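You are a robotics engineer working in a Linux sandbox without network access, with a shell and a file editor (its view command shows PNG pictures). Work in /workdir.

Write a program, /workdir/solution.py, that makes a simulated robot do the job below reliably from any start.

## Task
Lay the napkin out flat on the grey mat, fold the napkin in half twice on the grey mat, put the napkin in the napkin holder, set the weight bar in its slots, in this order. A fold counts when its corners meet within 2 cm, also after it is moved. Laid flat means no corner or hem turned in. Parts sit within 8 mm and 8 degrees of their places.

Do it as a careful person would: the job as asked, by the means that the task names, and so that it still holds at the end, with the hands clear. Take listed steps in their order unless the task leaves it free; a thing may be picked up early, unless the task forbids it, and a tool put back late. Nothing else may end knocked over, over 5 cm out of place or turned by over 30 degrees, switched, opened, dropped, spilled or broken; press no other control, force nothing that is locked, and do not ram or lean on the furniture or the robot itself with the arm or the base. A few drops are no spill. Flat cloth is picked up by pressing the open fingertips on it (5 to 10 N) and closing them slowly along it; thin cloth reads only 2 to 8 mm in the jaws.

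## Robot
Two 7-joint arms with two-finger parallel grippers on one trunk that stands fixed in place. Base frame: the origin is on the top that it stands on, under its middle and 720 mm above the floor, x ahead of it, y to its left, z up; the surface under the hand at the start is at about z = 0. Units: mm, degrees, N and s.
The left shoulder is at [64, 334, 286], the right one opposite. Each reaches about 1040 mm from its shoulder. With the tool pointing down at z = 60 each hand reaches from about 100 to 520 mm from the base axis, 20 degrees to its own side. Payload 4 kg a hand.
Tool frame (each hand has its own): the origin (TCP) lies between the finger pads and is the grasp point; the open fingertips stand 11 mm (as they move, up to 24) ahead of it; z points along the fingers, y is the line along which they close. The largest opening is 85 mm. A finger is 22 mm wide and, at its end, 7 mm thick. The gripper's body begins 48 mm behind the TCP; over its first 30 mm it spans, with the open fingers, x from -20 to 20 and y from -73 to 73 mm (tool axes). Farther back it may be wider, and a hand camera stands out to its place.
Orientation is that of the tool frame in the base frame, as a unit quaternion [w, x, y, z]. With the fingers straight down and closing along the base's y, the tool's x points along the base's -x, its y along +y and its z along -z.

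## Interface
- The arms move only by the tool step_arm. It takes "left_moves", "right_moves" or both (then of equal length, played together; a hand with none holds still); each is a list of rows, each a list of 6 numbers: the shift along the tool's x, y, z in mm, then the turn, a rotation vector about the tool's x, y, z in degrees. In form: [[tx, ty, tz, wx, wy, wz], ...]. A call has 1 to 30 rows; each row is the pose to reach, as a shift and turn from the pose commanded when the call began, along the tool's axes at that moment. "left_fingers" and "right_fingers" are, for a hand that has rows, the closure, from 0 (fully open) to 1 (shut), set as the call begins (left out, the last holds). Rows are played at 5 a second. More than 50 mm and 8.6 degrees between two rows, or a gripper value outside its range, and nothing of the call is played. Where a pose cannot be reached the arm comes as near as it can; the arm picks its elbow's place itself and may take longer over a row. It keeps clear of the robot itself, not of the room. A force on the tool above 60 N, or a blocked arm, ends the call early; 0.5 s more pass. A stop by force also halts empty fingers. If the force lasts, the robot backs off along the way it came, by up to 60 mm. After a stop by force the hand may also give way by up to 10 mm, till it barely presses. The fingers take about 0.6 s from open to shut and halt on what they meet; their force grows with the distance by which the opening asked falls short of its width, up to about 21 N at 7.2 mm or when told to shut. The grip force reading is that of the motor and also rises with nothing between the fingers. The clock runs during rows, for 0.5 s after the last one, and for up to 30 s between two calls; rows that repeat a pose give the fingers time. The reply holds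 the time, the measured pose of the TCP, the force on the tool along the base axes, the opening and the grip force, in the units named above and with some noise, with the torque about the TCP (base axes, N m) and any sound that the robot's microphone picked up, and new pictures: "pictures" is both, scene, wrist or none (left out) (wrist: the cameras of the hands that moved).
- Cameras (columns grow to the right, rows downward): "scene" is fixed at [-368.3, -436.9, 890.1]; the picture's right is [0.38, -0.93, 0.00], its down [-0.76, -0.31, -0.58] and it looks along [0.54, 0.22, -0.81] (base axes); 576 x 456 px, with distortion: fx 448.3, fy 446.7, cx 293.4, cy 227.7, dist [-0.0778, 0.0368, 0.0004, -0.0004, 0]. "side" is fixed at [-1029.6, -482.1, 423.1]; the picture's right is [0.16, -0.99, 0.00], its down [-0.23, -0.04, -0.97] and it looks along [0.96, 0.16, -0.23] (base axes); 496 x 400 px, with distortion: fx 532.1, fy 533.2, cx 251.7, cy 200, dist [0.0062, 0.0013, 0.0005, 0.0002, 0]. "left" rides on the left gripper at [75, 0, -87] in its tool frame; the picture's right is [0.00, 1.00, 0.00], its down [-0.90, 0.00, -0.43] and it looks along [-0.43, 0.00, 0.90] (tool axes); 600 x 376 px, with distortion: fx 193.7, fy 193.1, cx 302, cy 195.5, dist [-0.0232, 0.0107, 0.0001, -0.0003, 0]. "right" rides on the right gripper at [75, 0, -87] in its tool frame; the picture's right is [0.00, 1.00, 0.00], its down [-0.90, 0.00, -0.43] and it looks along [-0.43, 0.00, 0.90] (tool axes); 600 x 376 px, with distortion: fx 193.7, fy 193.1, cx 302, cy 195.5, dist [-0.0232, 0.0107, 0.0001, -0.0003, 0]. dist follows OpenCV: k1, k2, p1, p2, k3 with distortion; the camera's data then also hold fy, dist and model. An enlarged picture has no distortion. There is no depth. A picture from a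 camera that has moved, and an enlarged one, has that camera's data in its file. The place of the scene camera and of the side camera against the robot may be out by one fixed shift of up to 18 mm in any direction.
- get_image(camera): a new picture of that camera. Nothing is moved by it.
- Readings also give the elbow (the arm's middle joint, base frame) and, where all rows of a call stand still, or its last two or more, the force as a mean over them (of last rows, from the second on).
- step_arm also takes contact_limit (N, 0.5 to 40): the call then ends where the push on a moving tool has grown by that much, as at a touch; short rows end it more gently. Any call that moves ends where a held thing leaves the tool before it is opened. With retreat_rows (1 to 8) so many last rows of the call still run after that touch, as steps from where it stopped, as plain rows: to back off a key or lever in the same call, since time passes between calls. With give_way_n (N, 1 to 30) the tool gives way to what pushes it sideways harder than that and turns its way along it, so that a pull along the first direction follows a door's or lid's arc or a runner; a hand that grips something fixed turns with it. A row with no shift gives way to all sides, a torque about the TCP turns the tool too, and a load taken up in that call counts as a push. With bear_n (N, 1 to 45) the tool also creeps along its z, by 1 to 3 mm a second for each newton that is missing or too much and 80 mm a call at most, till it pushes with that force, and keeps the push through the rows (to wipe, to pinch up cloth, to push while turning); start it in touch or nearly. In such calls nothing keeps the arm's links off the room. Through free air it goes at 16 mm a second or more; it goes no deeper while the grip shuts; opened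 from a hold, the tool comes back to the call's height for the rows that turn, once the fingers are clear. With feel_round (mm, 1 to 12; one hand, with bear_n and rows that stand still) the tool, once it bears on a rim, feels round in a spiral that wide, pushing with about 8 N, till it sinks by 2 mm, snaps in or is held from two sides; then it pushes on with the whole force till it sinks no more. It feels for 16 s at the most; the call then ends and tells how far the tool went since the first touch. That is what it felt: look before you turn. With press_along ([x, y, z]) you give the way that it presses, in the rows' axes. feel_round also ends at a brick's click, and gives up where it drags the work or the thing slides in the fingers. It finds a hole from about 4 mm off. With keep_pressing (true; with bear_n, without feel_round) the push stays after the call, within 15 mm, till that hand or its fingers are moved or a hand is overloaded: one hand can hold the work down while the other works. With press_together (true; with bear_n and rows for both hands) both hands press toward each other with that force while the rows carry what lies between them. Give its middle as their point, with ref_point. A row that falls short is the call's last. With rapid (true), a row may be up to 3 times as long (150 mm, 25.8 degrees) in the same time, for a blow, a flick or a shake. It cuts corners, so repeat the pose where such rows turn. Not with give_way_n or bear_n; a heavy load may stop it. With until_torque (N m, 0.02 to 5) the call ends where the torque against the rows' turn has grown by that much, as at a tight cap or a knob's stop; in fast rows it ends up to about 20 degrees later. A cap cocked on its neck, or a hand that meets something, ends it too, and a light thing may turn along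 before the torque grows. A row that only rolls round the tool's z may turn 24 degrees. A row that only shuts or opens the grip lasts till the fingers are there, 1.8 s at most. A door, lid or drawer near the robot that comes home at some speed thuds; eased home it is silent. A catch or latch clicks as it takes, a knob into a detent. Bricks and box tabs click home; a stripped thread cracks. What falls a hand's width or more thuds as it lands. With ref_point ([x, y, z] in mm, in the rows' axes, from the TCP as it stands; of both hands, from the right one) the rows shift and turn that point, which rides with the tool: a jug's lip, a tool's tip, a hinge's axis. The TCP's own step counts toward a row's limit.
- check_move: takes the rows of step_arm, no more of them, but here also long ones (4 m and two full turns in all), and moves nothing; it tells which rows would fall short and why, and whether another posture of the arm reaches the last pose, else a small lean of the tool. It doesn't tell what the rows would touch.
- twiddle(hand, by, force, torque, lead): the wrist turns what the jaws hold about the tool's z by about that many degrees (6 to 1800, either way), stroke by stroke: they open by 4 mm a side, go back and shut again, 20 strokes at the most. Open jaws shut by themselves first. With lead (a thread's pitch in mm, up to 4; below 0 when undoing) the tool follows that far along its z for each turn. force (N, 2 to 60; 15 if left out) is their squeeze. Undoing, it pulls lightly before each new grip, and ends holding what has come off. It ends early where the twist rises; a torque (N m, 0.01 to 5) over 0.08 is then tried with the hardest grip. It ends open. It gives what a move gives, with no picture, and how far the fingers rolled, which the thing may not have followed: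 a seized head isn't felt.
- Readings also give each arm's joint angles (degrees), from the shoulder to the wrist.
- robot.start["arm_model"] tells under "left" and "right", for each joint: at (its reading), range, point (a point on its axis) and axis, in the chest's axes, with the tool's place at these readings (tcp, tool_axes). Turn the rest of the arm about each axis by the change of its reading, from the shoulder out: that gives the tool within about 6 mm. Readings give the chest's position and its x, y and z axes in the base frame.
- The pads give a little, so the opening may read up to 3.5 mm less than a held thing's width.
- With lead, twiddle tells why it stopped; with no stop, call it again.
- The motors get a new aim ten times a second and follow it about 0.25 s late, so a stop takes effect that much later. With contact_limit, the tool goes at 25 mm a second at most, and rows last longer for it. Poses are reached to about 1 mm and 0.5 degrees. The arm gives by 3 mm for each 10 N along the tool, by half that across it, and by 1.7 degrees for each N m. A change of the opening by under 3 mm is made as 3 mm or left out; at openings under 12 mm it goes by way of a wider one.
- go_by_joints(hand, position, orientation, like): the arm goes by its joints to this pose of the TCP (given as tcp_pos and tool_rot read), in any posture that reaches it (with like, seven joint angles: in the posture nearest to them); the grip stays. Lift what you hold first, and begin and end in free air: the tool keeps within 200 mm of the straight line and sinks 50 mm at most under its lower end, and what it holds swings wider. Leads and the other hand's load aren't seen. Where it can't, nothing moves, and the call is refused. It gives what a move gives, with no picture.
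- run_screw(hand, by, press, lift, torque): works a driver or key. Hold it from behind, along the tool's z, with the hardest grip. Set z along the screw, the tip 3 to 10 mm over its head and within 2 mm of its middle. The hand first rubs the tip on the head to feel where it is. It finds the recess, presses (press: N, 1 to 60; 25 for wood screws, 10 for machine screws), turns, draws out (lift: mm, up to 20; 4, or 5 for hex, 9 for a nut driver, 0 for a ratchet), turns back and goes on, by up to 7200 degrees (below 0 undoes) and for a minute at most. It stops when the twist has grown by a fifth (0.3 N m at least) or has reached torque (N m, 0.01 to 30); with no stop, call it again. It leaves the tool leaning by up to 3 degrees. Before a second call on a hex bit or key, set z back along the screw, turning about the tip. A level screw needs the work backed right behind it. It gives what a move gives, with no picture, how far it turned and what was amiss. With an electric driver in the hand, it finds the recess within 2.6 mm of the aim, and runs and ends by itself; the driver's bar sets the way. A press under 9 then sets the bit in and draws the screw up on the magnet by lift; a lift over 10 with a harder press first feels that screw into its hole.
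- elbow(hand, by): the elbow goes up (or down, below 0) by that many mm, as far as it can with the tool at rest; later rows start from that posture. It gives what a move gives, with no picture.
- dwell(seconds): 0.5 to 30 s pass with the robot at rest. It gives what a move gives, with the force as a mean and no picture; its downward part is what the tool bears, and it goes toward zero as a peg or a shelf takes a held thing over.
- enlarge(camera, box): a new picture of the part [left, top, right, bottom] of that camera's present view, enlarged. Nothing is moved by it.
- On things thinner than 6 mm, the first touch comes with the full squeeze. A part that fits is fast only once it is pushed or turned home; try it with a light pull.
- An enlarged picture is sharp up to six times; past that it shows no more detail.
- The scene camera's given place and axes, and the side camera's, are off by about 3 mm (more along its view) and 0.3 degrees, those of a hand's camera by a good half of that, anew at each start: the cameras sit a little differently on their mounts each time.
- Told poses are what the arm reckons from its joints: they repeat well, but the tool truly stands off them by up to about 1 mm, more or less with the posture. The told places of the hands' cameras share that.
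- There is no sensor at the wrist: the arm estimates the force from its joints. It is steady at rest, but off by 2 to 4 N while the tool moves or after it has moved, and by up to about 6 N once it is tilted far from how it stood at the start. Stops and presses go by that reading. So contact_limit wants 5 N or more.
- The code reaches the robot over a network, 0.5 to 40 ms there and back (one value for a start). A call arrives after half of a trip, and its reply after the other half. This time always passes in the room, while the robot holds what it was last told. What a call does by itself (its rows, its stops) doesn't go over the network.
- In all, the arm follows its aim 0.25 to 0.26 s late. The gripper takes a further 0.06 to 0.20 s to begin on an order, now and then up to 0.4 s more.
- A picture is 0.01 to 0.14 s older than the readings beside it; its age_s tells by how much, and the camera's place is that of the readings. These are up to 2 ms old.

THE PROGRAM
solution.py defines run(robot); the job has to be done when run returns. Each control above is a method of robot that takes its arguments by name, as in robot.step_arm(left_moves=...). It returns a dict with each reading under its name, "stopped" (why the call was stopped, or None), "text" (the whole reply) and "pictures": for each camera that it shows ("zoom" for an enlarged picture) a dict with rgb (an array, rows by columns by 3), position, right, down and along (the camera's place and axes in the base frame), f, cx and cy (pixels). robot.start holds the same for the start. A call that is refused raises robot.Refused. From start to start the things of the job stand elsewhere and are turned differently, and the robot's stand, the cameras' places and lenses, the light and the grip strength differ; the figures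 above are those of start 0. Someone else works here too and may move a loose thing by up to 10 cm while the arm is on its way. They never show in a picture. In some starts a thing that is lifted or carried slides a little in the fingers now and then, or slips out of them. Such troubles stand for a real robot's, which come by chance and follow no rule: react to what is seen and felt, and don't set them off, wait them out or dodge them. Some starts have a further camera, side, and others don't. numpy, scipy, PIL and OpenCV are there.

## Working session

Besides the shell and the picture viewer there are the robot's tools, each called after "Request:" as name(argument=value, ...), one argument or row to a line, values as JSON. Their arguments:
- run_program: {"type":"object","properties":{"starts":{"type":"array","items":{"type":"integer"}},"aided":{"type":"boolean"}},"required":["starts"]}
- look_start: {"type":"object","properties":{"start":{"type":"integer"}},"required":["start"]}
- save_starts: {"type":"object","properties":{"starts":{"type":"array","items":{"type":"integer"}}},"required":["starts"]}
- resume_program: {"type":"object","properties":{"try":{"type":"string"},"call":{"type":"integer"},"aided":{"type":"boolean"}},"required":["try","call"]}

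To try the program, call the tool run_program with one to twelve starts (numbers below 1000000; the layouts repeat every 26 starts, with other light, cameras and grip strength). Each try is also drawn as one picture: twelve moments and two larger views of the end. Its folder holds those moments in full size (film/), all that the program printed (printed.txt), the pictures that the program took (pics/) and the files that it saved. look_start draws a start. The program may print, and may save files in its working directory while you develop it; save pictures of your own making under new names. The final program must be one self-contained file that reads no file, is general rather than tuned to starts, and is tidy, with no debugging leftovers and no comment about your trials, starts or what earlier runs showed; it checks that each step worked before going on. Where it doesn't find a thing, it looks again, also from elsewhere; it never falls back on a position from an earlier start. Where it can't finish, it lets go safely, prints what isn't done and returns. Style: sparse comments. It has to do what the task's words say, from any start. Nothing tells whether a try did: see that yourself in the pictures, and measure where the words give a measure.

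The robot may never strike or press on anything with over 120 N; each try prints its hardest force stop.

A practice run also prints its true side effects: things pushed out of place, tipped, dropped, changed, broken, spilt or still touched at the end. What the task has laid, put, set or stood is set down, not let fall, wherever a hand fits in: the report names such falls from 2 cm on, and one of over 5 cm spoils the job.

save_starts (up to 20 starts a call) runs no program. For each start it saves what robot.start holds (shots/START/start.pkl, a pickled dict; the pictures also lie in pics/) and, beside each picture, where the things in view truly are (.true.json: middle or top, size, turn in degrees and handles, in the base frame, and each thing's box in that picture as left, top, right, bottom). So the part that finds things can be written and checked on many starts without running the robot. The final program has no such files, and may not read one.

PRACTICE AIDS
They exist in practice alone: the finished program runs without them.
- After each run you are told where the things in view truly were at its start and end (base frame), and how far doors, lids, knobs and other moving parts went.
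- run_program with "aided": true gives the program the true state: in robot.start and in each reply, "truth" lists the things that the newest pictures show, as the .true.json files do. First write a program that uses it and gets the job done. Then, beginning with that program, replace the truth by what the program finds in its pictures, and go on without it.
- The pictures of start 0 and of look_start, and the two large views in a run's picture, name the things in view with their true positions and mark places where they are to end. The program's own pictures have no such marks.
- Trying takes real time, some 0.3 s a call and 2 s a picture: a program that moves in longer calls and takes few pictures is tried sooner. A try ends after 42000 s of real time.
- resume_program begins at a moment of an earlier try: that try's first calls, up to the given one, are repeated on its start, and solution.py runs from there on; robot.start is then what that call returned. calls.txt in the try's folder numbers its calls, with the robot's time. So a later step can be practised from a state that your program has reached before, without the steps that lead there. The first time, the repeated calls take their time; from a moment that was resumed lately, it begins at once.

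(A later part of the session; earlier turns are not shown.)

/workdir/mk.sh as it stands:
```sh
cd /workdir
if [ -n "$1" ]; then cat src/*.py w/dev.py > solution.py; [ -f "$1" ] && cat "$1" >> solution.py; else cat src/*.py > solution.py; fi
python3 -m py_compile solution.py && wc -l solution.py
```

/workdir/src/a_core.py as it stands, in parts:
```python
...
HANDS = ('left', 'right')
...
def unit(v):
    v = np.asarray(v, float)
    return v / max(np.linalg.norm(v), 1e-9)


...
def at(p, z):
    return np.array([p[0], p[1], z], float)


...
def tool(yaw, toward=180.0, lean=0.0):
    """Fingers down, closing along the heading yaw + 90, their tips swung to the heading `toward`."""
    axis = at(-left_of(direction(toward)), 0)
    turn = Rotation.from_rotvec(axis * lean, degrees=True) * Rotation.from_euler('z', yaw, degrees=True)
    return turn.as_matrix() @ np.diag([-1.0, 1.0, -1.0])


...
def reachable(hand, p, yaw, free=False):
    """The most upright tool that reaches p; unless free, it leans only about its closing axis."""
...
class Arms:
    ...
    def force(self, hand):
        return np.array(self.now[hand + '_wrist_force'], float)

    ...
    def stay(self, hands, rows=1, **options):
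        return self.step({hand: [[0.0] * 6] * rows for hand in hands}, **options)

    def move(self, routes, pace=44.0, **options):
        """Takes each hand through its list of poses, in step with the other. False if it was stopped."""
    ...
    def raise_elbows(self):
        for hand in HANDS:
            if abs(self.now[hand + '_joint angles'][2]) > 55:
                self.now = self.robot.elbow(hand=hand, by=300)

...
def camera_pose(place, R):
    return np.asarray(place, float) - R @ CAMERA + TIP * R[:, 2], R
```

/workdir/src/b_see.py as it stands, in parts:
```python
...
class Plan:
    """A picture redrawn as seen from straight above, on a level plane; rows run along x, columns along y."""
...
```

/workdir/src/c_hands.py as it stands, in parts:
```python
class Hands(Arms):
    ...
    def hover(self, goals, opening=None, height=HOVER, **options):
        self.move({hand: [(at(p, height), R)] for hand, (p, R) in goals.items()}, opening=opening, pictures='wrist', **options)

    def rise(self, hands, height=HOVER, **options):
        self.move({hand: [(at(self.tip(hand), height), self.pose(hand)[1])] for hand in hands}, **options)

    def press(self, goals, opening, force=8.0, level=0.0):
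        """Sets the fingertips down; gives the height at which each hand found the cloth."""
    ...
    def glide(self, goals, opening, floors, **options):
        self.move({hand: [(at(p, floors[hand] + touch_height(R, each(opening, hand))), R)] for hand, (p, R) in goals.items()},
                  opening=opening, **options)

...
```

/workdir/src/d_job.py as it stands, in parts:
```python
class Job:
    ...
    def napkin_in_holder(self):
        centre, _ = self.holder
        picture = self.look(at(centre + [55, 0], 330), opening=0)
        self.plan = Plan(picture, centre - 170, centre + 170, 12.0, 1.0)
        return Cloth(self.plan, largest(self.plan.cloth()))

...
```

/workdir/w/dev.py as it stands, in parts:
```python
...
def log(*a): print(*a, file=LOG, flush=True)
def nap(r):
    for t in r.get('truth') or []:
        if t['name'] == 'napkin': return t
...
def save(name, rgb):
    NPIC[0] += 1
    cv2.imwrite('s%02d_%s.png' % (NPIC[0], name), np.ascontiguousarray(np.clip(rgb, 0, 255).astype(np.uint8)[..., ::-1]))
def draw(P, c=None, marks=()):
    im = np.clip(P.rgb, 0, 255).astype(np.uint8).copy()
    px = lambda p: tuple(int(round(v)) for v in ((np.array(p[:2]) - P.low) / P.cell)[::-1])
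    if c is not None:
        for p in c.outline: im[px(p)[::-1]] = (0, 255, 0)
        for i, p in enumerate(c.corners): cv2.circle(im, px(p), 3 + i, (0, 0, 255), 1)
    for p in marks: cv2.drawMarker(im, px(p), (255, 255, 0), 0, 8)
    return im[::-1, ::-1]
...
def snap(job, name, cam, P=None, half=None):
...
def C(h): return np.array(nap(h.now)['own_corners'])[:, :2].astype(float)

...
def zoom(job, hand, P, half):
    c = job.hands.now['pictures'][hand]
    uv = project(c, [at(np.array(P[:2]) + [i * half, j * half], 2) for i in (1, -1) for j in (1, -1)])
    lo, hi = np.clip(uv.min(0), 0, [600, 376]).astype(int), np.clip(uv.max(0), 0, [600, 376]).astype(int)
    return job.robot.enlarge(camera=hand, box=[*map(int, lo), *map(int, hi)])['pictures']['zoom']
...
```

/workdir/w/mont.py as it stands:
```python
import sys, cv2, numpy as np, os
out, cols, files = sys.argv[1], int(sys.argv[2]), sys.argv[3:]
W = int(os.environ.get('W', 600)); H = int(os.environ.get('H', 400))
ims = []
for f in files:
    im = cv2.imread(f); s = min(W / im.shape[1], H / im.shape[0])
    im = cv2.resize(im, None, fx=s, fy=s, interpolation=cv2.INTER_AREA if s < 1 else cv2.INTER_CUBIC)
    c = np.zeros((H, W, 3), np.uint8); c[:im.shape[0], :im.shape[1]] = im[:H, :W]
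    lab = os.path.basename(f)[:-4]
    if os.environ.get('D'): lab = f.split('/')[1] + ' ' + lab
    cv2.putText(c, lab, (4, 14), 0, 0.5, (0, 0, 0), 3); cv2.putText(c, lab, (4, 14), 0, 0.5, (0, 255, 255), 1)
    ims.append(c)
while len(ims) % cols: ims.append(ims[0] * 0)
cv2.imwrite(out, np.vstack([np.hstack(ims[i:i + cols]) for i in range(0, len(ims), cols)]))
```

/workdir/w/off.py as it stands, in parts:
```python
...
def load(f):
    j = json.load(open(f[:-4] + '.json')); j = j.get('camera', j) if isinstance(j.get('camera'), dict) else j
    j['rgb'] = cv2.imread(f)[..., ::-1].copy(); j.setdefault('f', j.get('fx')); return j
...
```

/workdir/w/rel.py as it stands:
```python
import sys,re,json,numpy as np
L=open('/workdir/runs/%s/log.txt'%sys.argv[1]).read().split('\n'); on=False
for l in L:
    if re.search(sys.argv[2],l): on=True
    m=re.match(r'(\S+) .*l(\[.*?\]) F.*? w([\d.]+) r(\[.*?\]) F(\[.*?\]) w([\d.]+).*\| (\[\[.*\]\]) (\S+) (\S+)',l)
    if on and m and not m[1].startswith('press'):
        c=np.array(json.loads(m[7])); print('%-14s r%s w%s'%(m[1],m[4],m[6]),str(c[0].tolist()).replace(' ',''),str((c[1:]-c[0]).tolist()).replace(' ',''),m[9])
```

```bash
cd /workdir
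cat >> w/dev.py <<'E'
def rel(h, tag=''):
    t = nap(h.now); c = np.array(t['own_corners'], float)
    log('   REL', tag, c[0].astype(int).tolist(), str((c[1:] - c[0]).astype(int).tolist()).replace(' ', ''), 'top', t['top_z'], 'spread %.1f' % max(np.linalg.norm(c[i] - c[j]) for i, j in combinations(range(4), 2)), 'mid', t['centre'])
E
cat > w/e2.py <<'E'
def run(robot):
    job = Job(robot); h = job.hands
    h.stay(['right'], opening=0, pictures='wrist'); rel(h, 'start')
    c = C(h); snap(job, 'z', 'right', at(c[0], 8), 60)
    goal = (c[0] + c[3]) / 2
    for k in range(2):
        c = C(h); p = c[1] + [-16, 14]; d = goal - c[1]
        if np.linalg.norm(d) < 5: break
        R = reachable('right', p, 90)
        h.hover({'right': (p, R)}, 0, 45)
        f = h.press({'right': (p, R)}, 0, 4.0, 8); log('floor', f, h.force('right')); rel(h, 'pressed')
        for t in (0.5, 1):
            h.glide({'right': (p + t * d, R)}, 0, f, pace=4); rel(h, 'drag')
        h.rise(['right'], 80); rel(h, 'up')
    job.napkin_in_holder(); snap(job, 'z', 'right', at(c[0], 8), 60)
E
sh mk.sh w/e2.py; for s in 8 4 5; do tail -1 runs/117_start$s/calls.txt; done
```

```text
1008 solution.py
104 181.1 s step_arm
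102 171.9 s step_arm
92 161.4 s step_arm
```

Request:
resume_program(
  try="117_start8",
  call=104,
  aided=true,
)

```text
start 8: the program crashed; ended at 190 s after 9 calls; force stops 0; side effects: none; picture: runs/118_start8/film.png
truly, at the start (base frame, mm): napkin middle [208.0, -118.0, 11.0], its own corners [[108.0, 52.0, 1.0], [57.0, -217.0, 1.0], [187.0, -249.0, 6.0], [298.0, 14.0, 1.0]], 52% lying open; grey mat top [182.0, -180.0, 0.0], turned -90.0 degrees; napkin holder top [100.0, -580.0, 4.0], turned -90.0 degrees; weight bar middle [275.0, -477.0, 17.0], turned -91.0 degrees; napkin holder middle [100.0, -580.0, 21.0], turned -90.0 degrees
truly, at the end (base frame, mm): napkin middle [99.0, -582.0, 8.0], its own corners [[187.0, -670.0, 5.0], [184.0, -668.0, 16.0], [197.0, -661.0, 7.0], [188.0, -667.0, 5.0]], 26% lying open; grey mat top [182.0, -180.0, 0.0], turned -90.0 degrees; napkin holder top [100.0, -580.0, 4.0], turned -90.0 degrees; weight bar middle [275.0, -477.0, 17.0], turned -91.0 degrees; napkin holder middle [100.0, -580.0, 21.0], turned -90.0 degrees; fittings case leaflet middle [404.0, -480.0, -172.0], turned -90.0 degrees
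Traceback (most recent call last):
  File "solution.py", line 1008, in run
    job.napkin_in_holder(); snap(job, 'z', 'right', at(c[0], 8), 60)
    ~~~~~~~~~~~~~~~~~~~~^^
  File "solution.py", line 924, in nih
    c = _nih(self); t = nap(self.hands.now)
  File "solution.py", line 729, in napkin_in_holder
    centre, _ = self.holder
    ^^^^^^^^^
TypeError: cannot unpack non-iterable NoneType object
```

```bash
cd /workdir; d=$(ls -d runs/* | tail -1); grep -E "REL|floor|STOP" $d/log.txt; W=500 H=400 python3 w/mont.py w/m0.png 3 $d/s*.png
```

```text
   REL start [187, -670, 5] [[-19,8,10],[0,11,5],[1,3,2]] top 38.0 spread 22.9 mid [91.0, -581.0, 8.0]
floor {'right': np.float64(7.300240071301179)} [0.6 0.8 3.5]
   REL pressed [187, -670, 5] [[-22,6,1],[1,11,1],[1,3,0]] top 39.0 spread 23.5 mid [91.0, -581.0, 8.0]
   REL drag [187, -670, 4] [[-13,3,2],[2,11,2],[1,3,1]] top 41.0 spread 17.0 mid [94.0, -582.0, 8.0]
   REL drag [188, -670, 4] [[-5,1,2],[8,9,1],[0,3,1]] top 41.0 spread 15.3 mid [99.0, -583.0, 8.0]
   REL up [187, -670, 5] [[-3,2,11],[10,9,2],[1,3,0]] top 39.0 spread 17.3 mid [99.0, -582.0, 8.0]
```

View /workdir/w/m0.png

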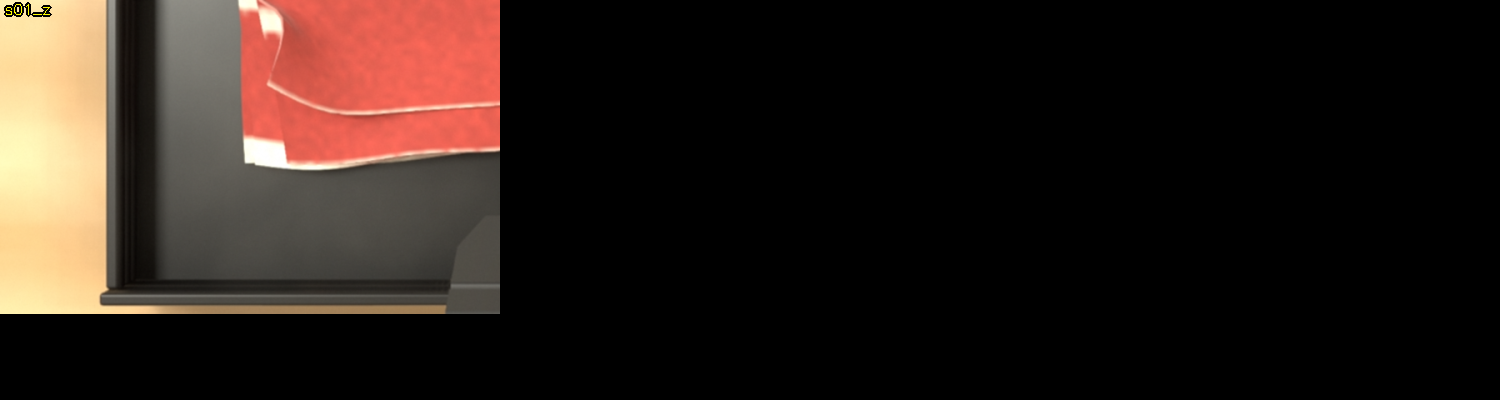

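```bash
cd /workdir
cat > w/e2.py <<'E'
def run(robot):
    job = Job(robot); h = job.hands
    h.raise_elbows(); h.stay(HANDS, opening=0, pictures='wrist'); rel(h, 'start')
    c = C(h); c0 = c[0]
    def pic():
        h.move({'right': [camera_pose(at(c0 + [-20, -20], 190), tool(90, 270, 25))]}, pictures='wrist')
        save('z', draw(Plan(zoom(job, 'right', c0 - 25, 60), c0 - 85, c0 + 25, 6, 0.3)))
    h.move({'left': [((330, 300, 300), tool(90))]})
    pic()
    for k in range(3):
        c = C(h); goal = (c[0] + c[3]) / 2
        p = c[1] + [-14, -16]; d = goal - c[1]
        if np.linalg.norm(d) < 7: break
        d = unit(d) * min(np.linalg.norm(d), 24)
        R = tool(135)
        h.hover({'right': (p, R)}, 0, 55)
        f = h.press({'right': (p, R)}, 0, 4.0, 4); rel(h, 'pressed')
        for t in (0.5, 1):
            h.glide({'right': (p + t * d, R)}, 0, f, pace=4); rel(h, 'drag')
        h.rise(['right'], 80); rel(h, 'up'); pic()
E
sh mk.sh w/e2.py; for s in 12 6 5; do grep -A3 -m1 "TRUE folds 2" runs/117_start$s/log.txt | head -0; t=$(grep -B2 -m1 "TRUE folds 2" runs/117_start$s/log.txt | grep -o "^survey:[0-9]* *t[0-9.]*" | grep -o "t[0-9.]*$" | tr -d t); grep " $t s" runs/117_start$s/calls.txt; done
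```

```text
1013 solution.py
115 180.1 s step_arm
81 126.2 s step_arm
82 126.2 s enlarge
78 129.9 s step_arm
79 129.9 s enlarge
```

Request:
resume_program(
  try="117_start12",
  call=115,
  aided=true,
)

```text
start 12: the program ran to its end; ended at 215 s after 28 calls; force stops 0; side effects: none; picture: runs/119_start12/film.png
truly, at the start (base frame, mm): napkin middle [193.0, -150.0, 11.0], its own corners [[129.0, 37.0, 1.0], [25.0, -216.0, 1.0], [153.0, -303.0, 2.0], [294.0, -48.0, 3.0]], 53% lying open; grey mat top [182.0, -180.0, 0.0], turned -90.0 degrees; napkin holder top [100.0, -580.0, 4.0], turned -90.0 degrees; weight bar middle [278.0, -510.0, 17.0], turned 93.0 degrees; napkin holder middle [100.0, -580.0, 21.0], turned -90.0 degrees
truly, at the end (base frame, mm): napkin middle [363.0, -2.0, 4.0], its own corners [[467.0, 78.0, 1.0], [445.0, 75.0, 13.0], [453.0, 83.0, 12.0], [466.0, 81.0, 2.0]], 27% lying open; grey mat top [182.0, -180.0, 0.0], turned -90.0 degrees; napkin holder top [100.0, -580.0, 4.0], turned -90.0 degrees; weight bar middle [278.0, -510.0, 17.0], turned 93.0 degrees; plate rack leaflet middle [404.0, 120.0, -172.0], turned -90.0 degrees
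```

Request:
resume_program(
  try="117_start6",
  call=81,
  aided=true,
)

```text
start 6: the program ran to its end; ended at 161 s after 28 calls; force stops 0; side effects: none; picture: runs/120_start6/film.png
truly, at the start (base frame, mm): napkin middle [223.0, -140.0, 10.0], its own corners [[77.0, 4.0, 1.0], [87.0, -268.0, 1.0], [228.0, -286.0, 1.0], [293.0, 24.0, 1.0]], 55% lying open; grey mat top [182.0, -180.0, 0.0], turned -90.0 degrees; napkin holder top [100.0, -580.0, 4.0], turned -90.0 degrees; weight bar middle [298.0, -495.0, 17.0], turned -94.0 degrees
truly, at the end (base frame, mm): napkin middle [356.0, 22.0, 4.0], its own corners [[434.0, 118.0, 1.0], [430.0, 105.0, 22.0], [437.0, 111.0, 15.0], [434.0, 123.0, 1.0]], 27% lying open; grey mat top [182.0, -180.0, 0.0], turned -90.0 degrees; napkin holder top [100.0, -580.0, 4.0], turned -90.0 degrees; weight bar middle [298.0, -495.0, 17.0], turned -94.0 degrees; plate rack leaflet middle [404.0, 120.0, -172.0], turned -90.0 degrees
```

Request:
resume_program(
  try="117_start5",
  call=78,
  aided=true,
)

```text
start 5: the program ran to its end; ended at 169 s after 29 calls; force stops 0; side effects: none; picture: runs/121_start5/film.png
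truly, at the start (base frame, mm): napkin middle [235.0, -65.0, 12.0], its own corners [[85.0, 71.0, 14.0], [97.0, -201.0, 1.0], [256.0, -192.0, 2.0], [367.0, 108.0, 3.0]], 56% lying open; grey mat top [182.0, -130.0, 0.0], turned -90.0 degrees; napkin holder top [100.0, -530.0, 4.0], turned -90.0 degrees; weight bar middle [296.0, -474.0, 17.0], turned -77.0 degrees; napkin holder middle [100.0, -530.0, 21.0], turned -90.0 degrees
truly, at the end (base frame, mm): napkin middle [344.0, 24.0, 5.0], its own corners [[412.0, 132.0, 1.0], [407.0, 76.0, 5.0], [412.0, 102.0, 28.0], [407.0, 136.0, 1.0]], 25% lying open; grey mat top [182.0, -130.0, 0.0], turned -90.0 degrees; napkin holder top [100.0, -530.0, 4.0], turned -90.0 degrees; weight bar middle [296.0, -474.0, 17.0], turned -77.0 degrees
```

```bash
cd /workdir; for d in $(ls -d runs/* | tail -3); do echo $d; grep -E "REL|floor|STOP" $d/log.txt | sed 's/ mid.*//'; done; W=370 H=370 python3 w/mont.py w/m0.png 4 $(for d in $(ls -d runs/* | tail -3); do ls $d/s*.png; done)
```

```text
runs/119_start12
   REL start [399, 60, 1] [[-23,-10,14],[-15,2,11],[-2,2,1]] top 33.0 spread 28.7
   REL pressed [399, 60, 1] [[-23,-5,6],[-15,5,6],[-1,3,0]] top 33.0 spread 24.3
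   REL drag [409, 65, 1] [[-23,-4,5],[-14,5,6],[-1,3,0]] top 33.0 spread 23.9
   REL drag [421, 70, 1] [[-23,-4,5],[-15,5,6],[-1,3,0]] top 33.0 spread 23.9
   REL up [421, 69, 1] [[-24,-6,11],[-15,3,11],[-2,3,1]] top 33.0 spread 27.1
   REL pressed [421, 70, 1] [[-23,-4,6],[-15,5,5],[-1,2,0]] top 33.0 spread 24.1
   REL drag [431, 72, 1] [[-23,-3,6],[-14,5,5],[-1,3,0]] top 34.0 spread 24.0
   REL drag [444, 75, 1] [[-23,-2,5],[-14,6,4],[0,3,0]] top 34.0 spread 24.1
   REL up [444, 75, 1] [[-23,-5,12],[-14,3,11],[-1,2,1]] top 33.0 spread 26.4
   REL pressed [444, 75, 1] [[-23,-3,7],[-14,5,5],[-1,2,0]] top 34.0 spread 24.2
   REL drag [456, 76, 1] [[-24,-2,7],[-15,6,5],[-1,2,0]] top 34.0 spread 25.1
   REL drag [468, 79, 1] [[-23,-1,8],[-15,6,6],[-1,2,0]] top 34.0 spread 24.4
   REL up [467, 78, 1] [[-22,-3,12],[-14,5,11],[-1,3,1]] top 34.0 spread 25.2
runs/120_start6
   REL start [410, 73, 1] [[-15,-21,23],[-14,-10,9],[1,4,0]] top 30.0 spread 37.5
   REL pressed [410, 73, 1] [[-18,-24,22],[-15,-10,9],[1,4,0]] top 30.0 spread 40.4
   REL drag [416, 83, 1] [[-18,-24,23],[-14,-10,9],[0,4,1]] top 29.0 spread 39.9
   REL drag [421, 92, 1] [[-18,-23,23],[-14,-10,10],[0,5,1]] top 29.0 spread 39.9
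   REL up [421, 92, 1] [[-15,-23,25],[-12,-10,12],[0,5,1]] top 29.0 spread 39.8
   REL pressed [421, 92, 1] [[-18,-25,23],[-13,-10,11],[0,5,0]] top 29.0 spread 41.9
   REL drag [426, 102, 1] [[-18,-26,23],[-12,-10,12],[1,5,0]] top 29.0 spread 43.0
   REL drag [431, 111, 1] [[-17,-25,24],[-12,-10,12],[0,5,0]] top 29.0 spread 42.0
   REL up [431, 111, 1] [[-14,-24,26],[-10,-10,13],[0,5,0]] top 29.0 spread 41.4
   REL pressed [431, 111, 1] [[-16,-25,24],[-11,-10,13],[0,5,1]] top 29.0 spread 41.0
   REL drag [431, 111, 1] [[-12,-17,24],[-6,-8,15],[0,5,1]] top 29.0 spread 34.0
   REL drag [435, 118, 1] [[-4,-8,18],[2,-7,14],[0,5,0]] top 29.0 spread 22.6
   REL up [434, 118, 1] [[-4,-13,21],[3,-7,14],[0,5,0]] top 29.0 spread 27.9
runs/121_start5
   REL start [417, 61, 1] [[-20,-55,4],[-8,-30,27],[-5,5,0]] top 36.0 spread 62.0
   REL pressed [417, 61, 1] [[-20,-55,3],[-8,-30,27],[-5,6,0]] top 36.0 spread 62.9
   REL drag [416, 72, 1] [[-16,-54,3],[-5,-31,27],[-5,6,0]] top 35.0 spread 61.1
   REL drag [414, 85, 1] [[-12,-55,3],[-4,-29,27],[-5,5,0]] top 36.0 spread 60.5
   REL up [414, 85, 1] [[-12,-56,4],[-4,-30,27],[-5,5,0]] top 36.0 spread 61.5
   REL pressed [414, 85, 1] [[-12,-56,3],[-4,-31,27],[-5,5,0]] top 36.0 spread 61.5
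   REL drag [414, 95, 1] [[-10,-56,3],[-3,-32,27],[-5,5,0]] top 35.0 spread 61.3
   REL drag [414, 108, 1] [[-9,-55,3],[-1,-31,27],[-5,5,0]] top 35.0 spread 60.2
   REL up [414, 108, 1] [[-9,-56,4],[-3,-29,27],[-6,5,0]] top 35.0 spread 61.2
   REL pressed [414, 108, 1] [[-9,-55,3],[-2,-30,27],[-6,5,0]] top 35.0 spread 60.1
   REL drag [413, 120, 1] [[-7,-55,3],[0,-31,26],[-6,5,0]] top 35.0 spread 60.1
   REL drag [413, 132, 1] [[-7,-55,3],[0,-30,27],[-6,5,0]] top 35.0 spread 60.1
   REL up [412, 132, 1] [[-5,-56,4],[0,-30,27],[-5,4,0]] top 35.0 spread 60.1
```

View /workdir/w/m0.png

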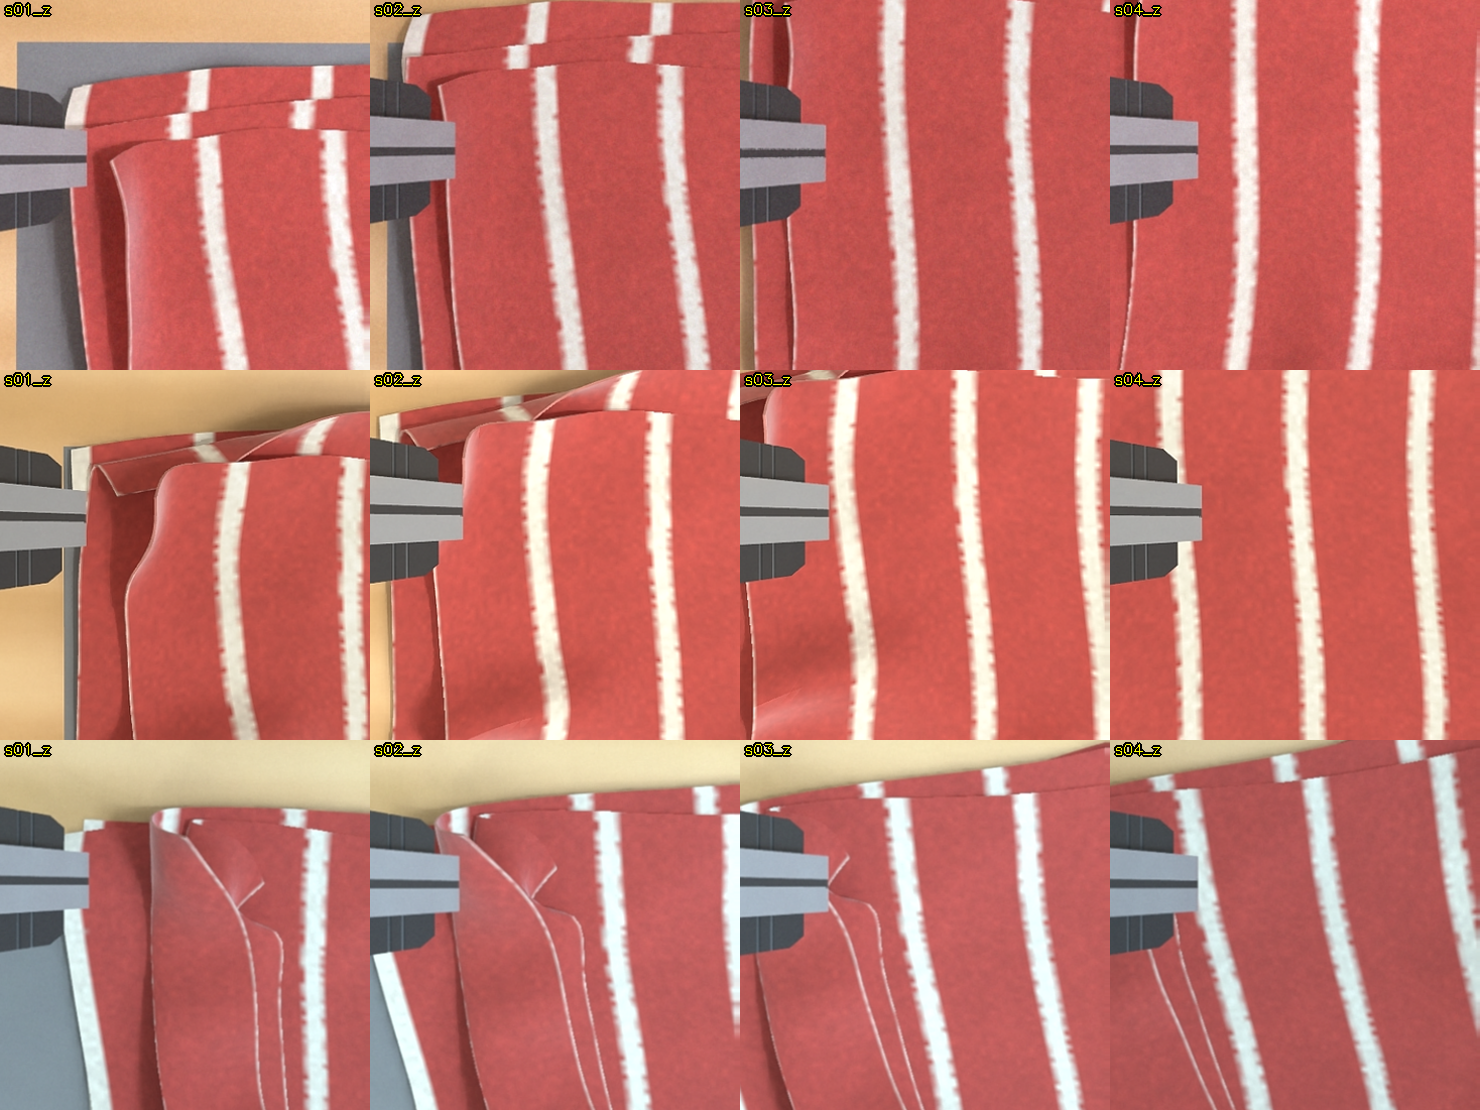

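```bash
cd /workdir; for s in 12 4 8 5; do python3 w/rel.py 117_start$s 'GRIP2' | head -12 | grep -v "^rise\|^survey" | sed -E 's/ +/ /g'; grep "EDGE" runs/117_start$s/log.txt | sed -n '7,8p'; echo; done
```

```text
pinch:1 r[394,-284,2] w7.6 [400,57,1] [[-4,-344,2],[1,-345,13],[-2,2,1]] 19.0
pinch:1 r[394,-284,2] w24.4 [400,57,1] [[-7,-353,0],[0,-352,3],[-2,1,1]] 19.0
pinch:1 r[394,-284,2] w3.2 [400,57,1] [[-7,-342,0],[0,-342,4],[-2,2,1]] 19.0
plough:3 r[393,-275,38] w3.2 [400,57,1] [[-7,-332,36],[-1,-333,40],[-2,2,1]] 54.0
second_fold:3 r[393,-230,95] w3.2 [400,57,1] [[-7,-287,92],[-1,-288,96],[-2,2,1]] 110.0
second_fold:8 r[390,-60,115] w3.2 [400,57,1] [[-10,-117,113],[-3,-118,116],[-2,2,1]] 131.0
second_fold:7 r[394,17,29] w3.2 [400,57,1] [[-7,-40,27],[0,-41,31],[-2,2,1]] 45.0
second_fold:1 r[394,17,29] w60.4 [400,57,1] [[-12,-38,16],[-3,-30,19],[-3,2,2]] 42.0
one_finger:1 r[392,28,45] w20.4 [400,57,1] [[-25,-13,19],[-15,-3,18],[-2,2,1]] 34.0
one_finger:1 r[391,35,2] w36.8 [399,56,1] [[-24,-8,13],[-14,5,2],[-1,2,0]] 33.0
one_finger:1 r[391,43,1] w48.0 [399,59,1] [[-24,-9,14],[-15,2,12],[-1,2,1]] 34.0
   EDGE [384.  62.] 90 [384.4  65.8]
   EDGE [385.  48.] 0 [400.9  47.9]

pinch:1 r[401,-281,1] w11.6 [411,58,1] [[-9,-345,-1],[-6,-345,23],[-3,3,0]] 29.0
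pinch:1 r[401,-281,2] w24.4 [411,58,1] [[-10,-353,-1],[-6,-349,21],[-3,3,0]] 29.0
pinch:1 r[401,-281,2] w10.4 [411,58,1] [[-10,-346,-1],[-8,-344,23],[-3,3,0]] 29.0
pinch:1 r[400,-281,1] w32.4 [411,58,1] [[-11,-357,-1],[-10,-355,23],[-3,3,0]] 29.0
pinch:1 r[401,-281,2] w10.4 [411,58,1] [[-10,-347,-1],[-8,-345,23],[-3,3,0]] 29.0
pinch:1 r[401,-281,1] w40.4 [411,58,1] [[-13,-361,-1],[-11,-359,24],[-3,3,0]] 29.0
pinch:1 r[401,-281,2] w2.0 [421,46,1] [[-24,-331,-1],[-27,-328,28],[2,-1,0]] 30.0
plough:3 r[399,-272,37] w2.0 [421,46,1] [[-30,-330,33],[-29,-318,63],[2,-1,0]] 64.0
second_fold:3 r[399,-227,95] w2.0 [421,46,1] [[-30,-286,91],[-29,-273,121],[2,-2,0]] 122.0
second_fold:8 r[398,-56,115] w2.0 [421,46,1] [[-31,-115,111],[-30,-103,141],[2,-2,0]] 142.0
second_fold:6 r[413,1,30] w2.0 [421,46,1] [[-16,-57,26],[-14,-45,56],[2,-1,0]] 59.0
second_fold:1 r[413,1,30] w60.0 [421,45,1] [[-12,-18,20],[-2,6,5],[3,0,1]] 28.0
   EDGE [392.  66.] 90 [392.   49.4]
   EDGE [392.  31.] 0 [421.2  31.4]

pinch:1 r[392,-278,1] w10.8 [406,61,1] [[-13,-344,0],[-12,-345,22],[-6,3,0]] 23.0
pinch:1 r[392,-278,2] w24.0 [406,61,1] [[-15,-343,0],[-12,-351,20],[-6,3,0]] 21.0
pinch:1 r[392,-278,2] w10.8 [406,61,1] [[-14,-343,0],[-13,-345,24],[-6,3,0]] 25.0
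pinch:1 r[392,-278,2] w31.5 [406,61,1] [[-15,-349,0],[-13,-355,21],[-6,3,0]] 22.0
pinch:1 r[392,-278,2] w2.1 [406,61,1] [[-15,-340,-1],[-16,-340,26],[-6,3,1]] 28.0
plough:3 r[391,-269,37] w2.1 [406,61,1] [[-17,-331,33],[-18,-330,62],[-6,3,1]] 63.0
second_fold:3 r[392,-223,96] w2.1 [406,61,1] [[-16,-286,91],[-16,-284,120],[-6,3,1]] 121.0
second_fold:8 r[393,-53,114] w2.1 [406,61,1] [[-25,-129,111],[-15,-114,138],[-6,3,1]] 139.0
second_fold:6 r[400,23,30] w2.1 [406,61,1] [[-19,-52,26],[-8,-38,54],[-6,3,1]] 55.0
second_fold:1 r[400,23,30] w60.0 [406,61,1] [[-7,-58,6],[-6,9,4],[-4,3,0]] 37.0
one_finger:1 r[397,33,45] w20.1 [406,61,1] [[-8,-8,19],[-6,9,4],[-4,3,0]] 31.0
   EDGE [391.  67.] 89 [391.  71.]
   EDGE [391.  53.] -1 [407.5  52.7]

pinch:1 r[403,-275,2] w2.4 [418,60,1] [[-14,-338,-1],[-7,-337,28],[-6,5,0]] 33.0
plough:3 r[402,-266,38] w2.4 [418,60,1] [[-38,-334,33],[-8,-326,66],[-6,6,0]] 68.0
second_fold:3 r[402,-221,96] w2.4 [418,60,1] [[-38,-290,91],[-9,-281,123],[-6,6,0]] 125.0
second_fold:8 r[401,-51,116] w2.4 [418,60,1] [[-39,-120,111],[-10,-112,144],[-6,6,0]] 145.0
second_fold:7 r[410,23,30] w2.4 [418,60,1] [[-30,-46,25],[-1,-38,58],[-6,6,0]] 60.0
second_fold:1 r[410,23,30] w60.3 [418,60,1] [[-19,-52,4],[-2,-33,32],[-5,6,0]] 44.0
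one_finger:1 r[407,34,44] w20.4 [418,60,1] [[-19,-52,4],[-2,-33,32],[-5,6,0]] 44.0
one_finger:1 r[408,42,4] w36.0 [418,61,1] [[-22,-55,2],[-8,-37,14],[-5,6,0]] 36.0
one_finger:1 r[408,47,2] w48.3 [418,59,1] [[-22,-54,2],[-8,-36,14],[-4,6,0]] 36.0
one_finger:1 r[406,55,-1] w62.4 [417,61,1] [[-21,-55,2],[-8,-37,14],[-5,6,0]] 35.0
   EDGE [396.  70.] 90 [396.3  71.5]
   EDGE [396.  54.] 0 [417.3  53.6]
```

```bash
cd /workdir && python3 - <<'E'
import pickle,glob
f=sorted(glob.glob('shots/*/start.pkl'))[0]; s=pickle.load(open(f,'rb'))
for h in ('left','right'): print(h,[j['range'] for j in s['arm_model'][h]['joints']] if 'joints' in s['arm_model'][h] else s['arm_model'][h].keys())
E
grep -B8 -m1 "joint 1, 7" runs/117_start7/log.txt | cut -c1-170;  grep -B6 -m1 "upper arm" runs/117_start11/log.txt | cut -c1-170
```

```text
left dict_keys(['at', 'range', 'point', 'axis', 'slides', 'tcp', 'tool_axes'])
right dict_keys(['at', 'range', 'point', 'axis', 'slides', 'tcp', 'tool_axes'])
press:3          t126.6 r210 l[186,69,6] F[0,0,2] w0.0 r[177,-246,9] F[0,-1,1] w0.0 E[354,238,573][115,52,455] | [[155,99,1],[146,-278,1],[519,-275,1],[522,98,2]] 0.98 5.
press:2          t127.5 r211 l[185,68,6] F[1,1,7] w0.0 r[176,-247,7] F[2,-1,8] w0.0 E[353,237,573][115,52,454] | [[155,99,1],[146,-278,1],[519,-275,1],[522,98,2]] 0.98 6.
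drag:8           t129.7 r217 l[87,64,6] F[3,0,7] w0.0 r[70,-248,7] F[4,0,6] w0.0 E[319,183,583][20,45,474] | [[58,94,1],[41,-279,1],[415,-288,1],[430,86,2]] 0.98 6.0
drag:2           t130.6 r218 l[115,64,68] F[-1,1,-2] w0.0 r[98,-222,63] F[1,-1,-3] w0.0 E[294,245,625][-5,28,497] | [[57,94,1],[42,-279,1],[415,-288,1],[430,86,2]] 0.98 5
survey:13        t135.4 r221 l[332,130,387] F[-1,1,-2] w85.1 r[400,-520,251] F[2,1,-2] w85.1 E[21,314,705][92,-541,649] | [[57,94,1],[42,-279,1],[415,-288,1],[430,86,2]] 
   SEEN area 0.938 corners [[65, 94], [46, -274], [407, -281], [422, 85]] len [368.0, 362.0, 366.0, 357.0] square [[57, 96], [43, -279], [410, -284], [425, 89]]
   TRUE folds 0 open 0.98 top 5.0 mid [240.0, -100.0, 1.0] d03 373 d12 373 spread 532.7 [[57,94,1],[42,-279,1],[415,-288,1],[430,86,2]]
hover:12         t138.5 r224 l[392,70,101] F[0,0,0] w0.0 r[390,-292,95] F[2,0,0] w0.0 E[301,303,630][206,-324,681] | [[57,94,1],[42,-279,1],[415,-288,1],[430,86,2]] 0.98 
    TEXT right hand out of reach, approached as far as the arm can: row 11 (row 11: joint 1, 7 at its end (1 is at the shoulder); short by 11.0 mm and 3.0 degrees)
drag:4           t103.0 r170 l[636,150,1] F[-3,-3,6] w0.0 r[284,-208,7] F[-2,0,9] w0.0 E[423,315,499][173,53,419] | [[279,157,1],[270,-223,1],[644,-214,1],[653,159,1]] 0.
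drag:2           t104.0 r172 l[635,152,67] F[-1,-1,-1] w0.0 r[313,-182,62] F[-1,-1,-1] w0.0 E[403,320,530][172,41,450] | [[279,158,1],[278,-217,1],[647,-210,1],[650,160,2
   SHEAR -6.5 sides [375, 369, 370, 371]
survey:13        t108.5 r174 l[331,133,389] F[-1,0,-2] w85.0 r[399,-521,251] F[1,0,1] w85.0 E[20,311,704][165,-342,693] | [[279,158,1],[278,-217,1],[647,-210,1],[650,160,
   SEEN area 0.952 corners [[287, 157], [284, -215], [644, -209], [648, 160]] len [372.0, 360.0, 369.0, 362.0] square [[284, 162], [277, -219], [645, -214], [650, 165]]
   TRUE folds 0 open 0.98 top 8.0 mid [468.0, -30.0, 1.0] d03 371 d12 369 spread 529.6 [[279,158,1],[278,-217,1],[647,-210,1],[650,160,2]]
hover:13         t110.5 r177 l[324,131,261] F[-1,1,-2] w0.0 r[363,-381,178] F[-2,0,-1] w0.0 E[158,380,692][152,-208,678] | [[279,158,1],[278,-217,1],[647,-210,1],[650,160
```

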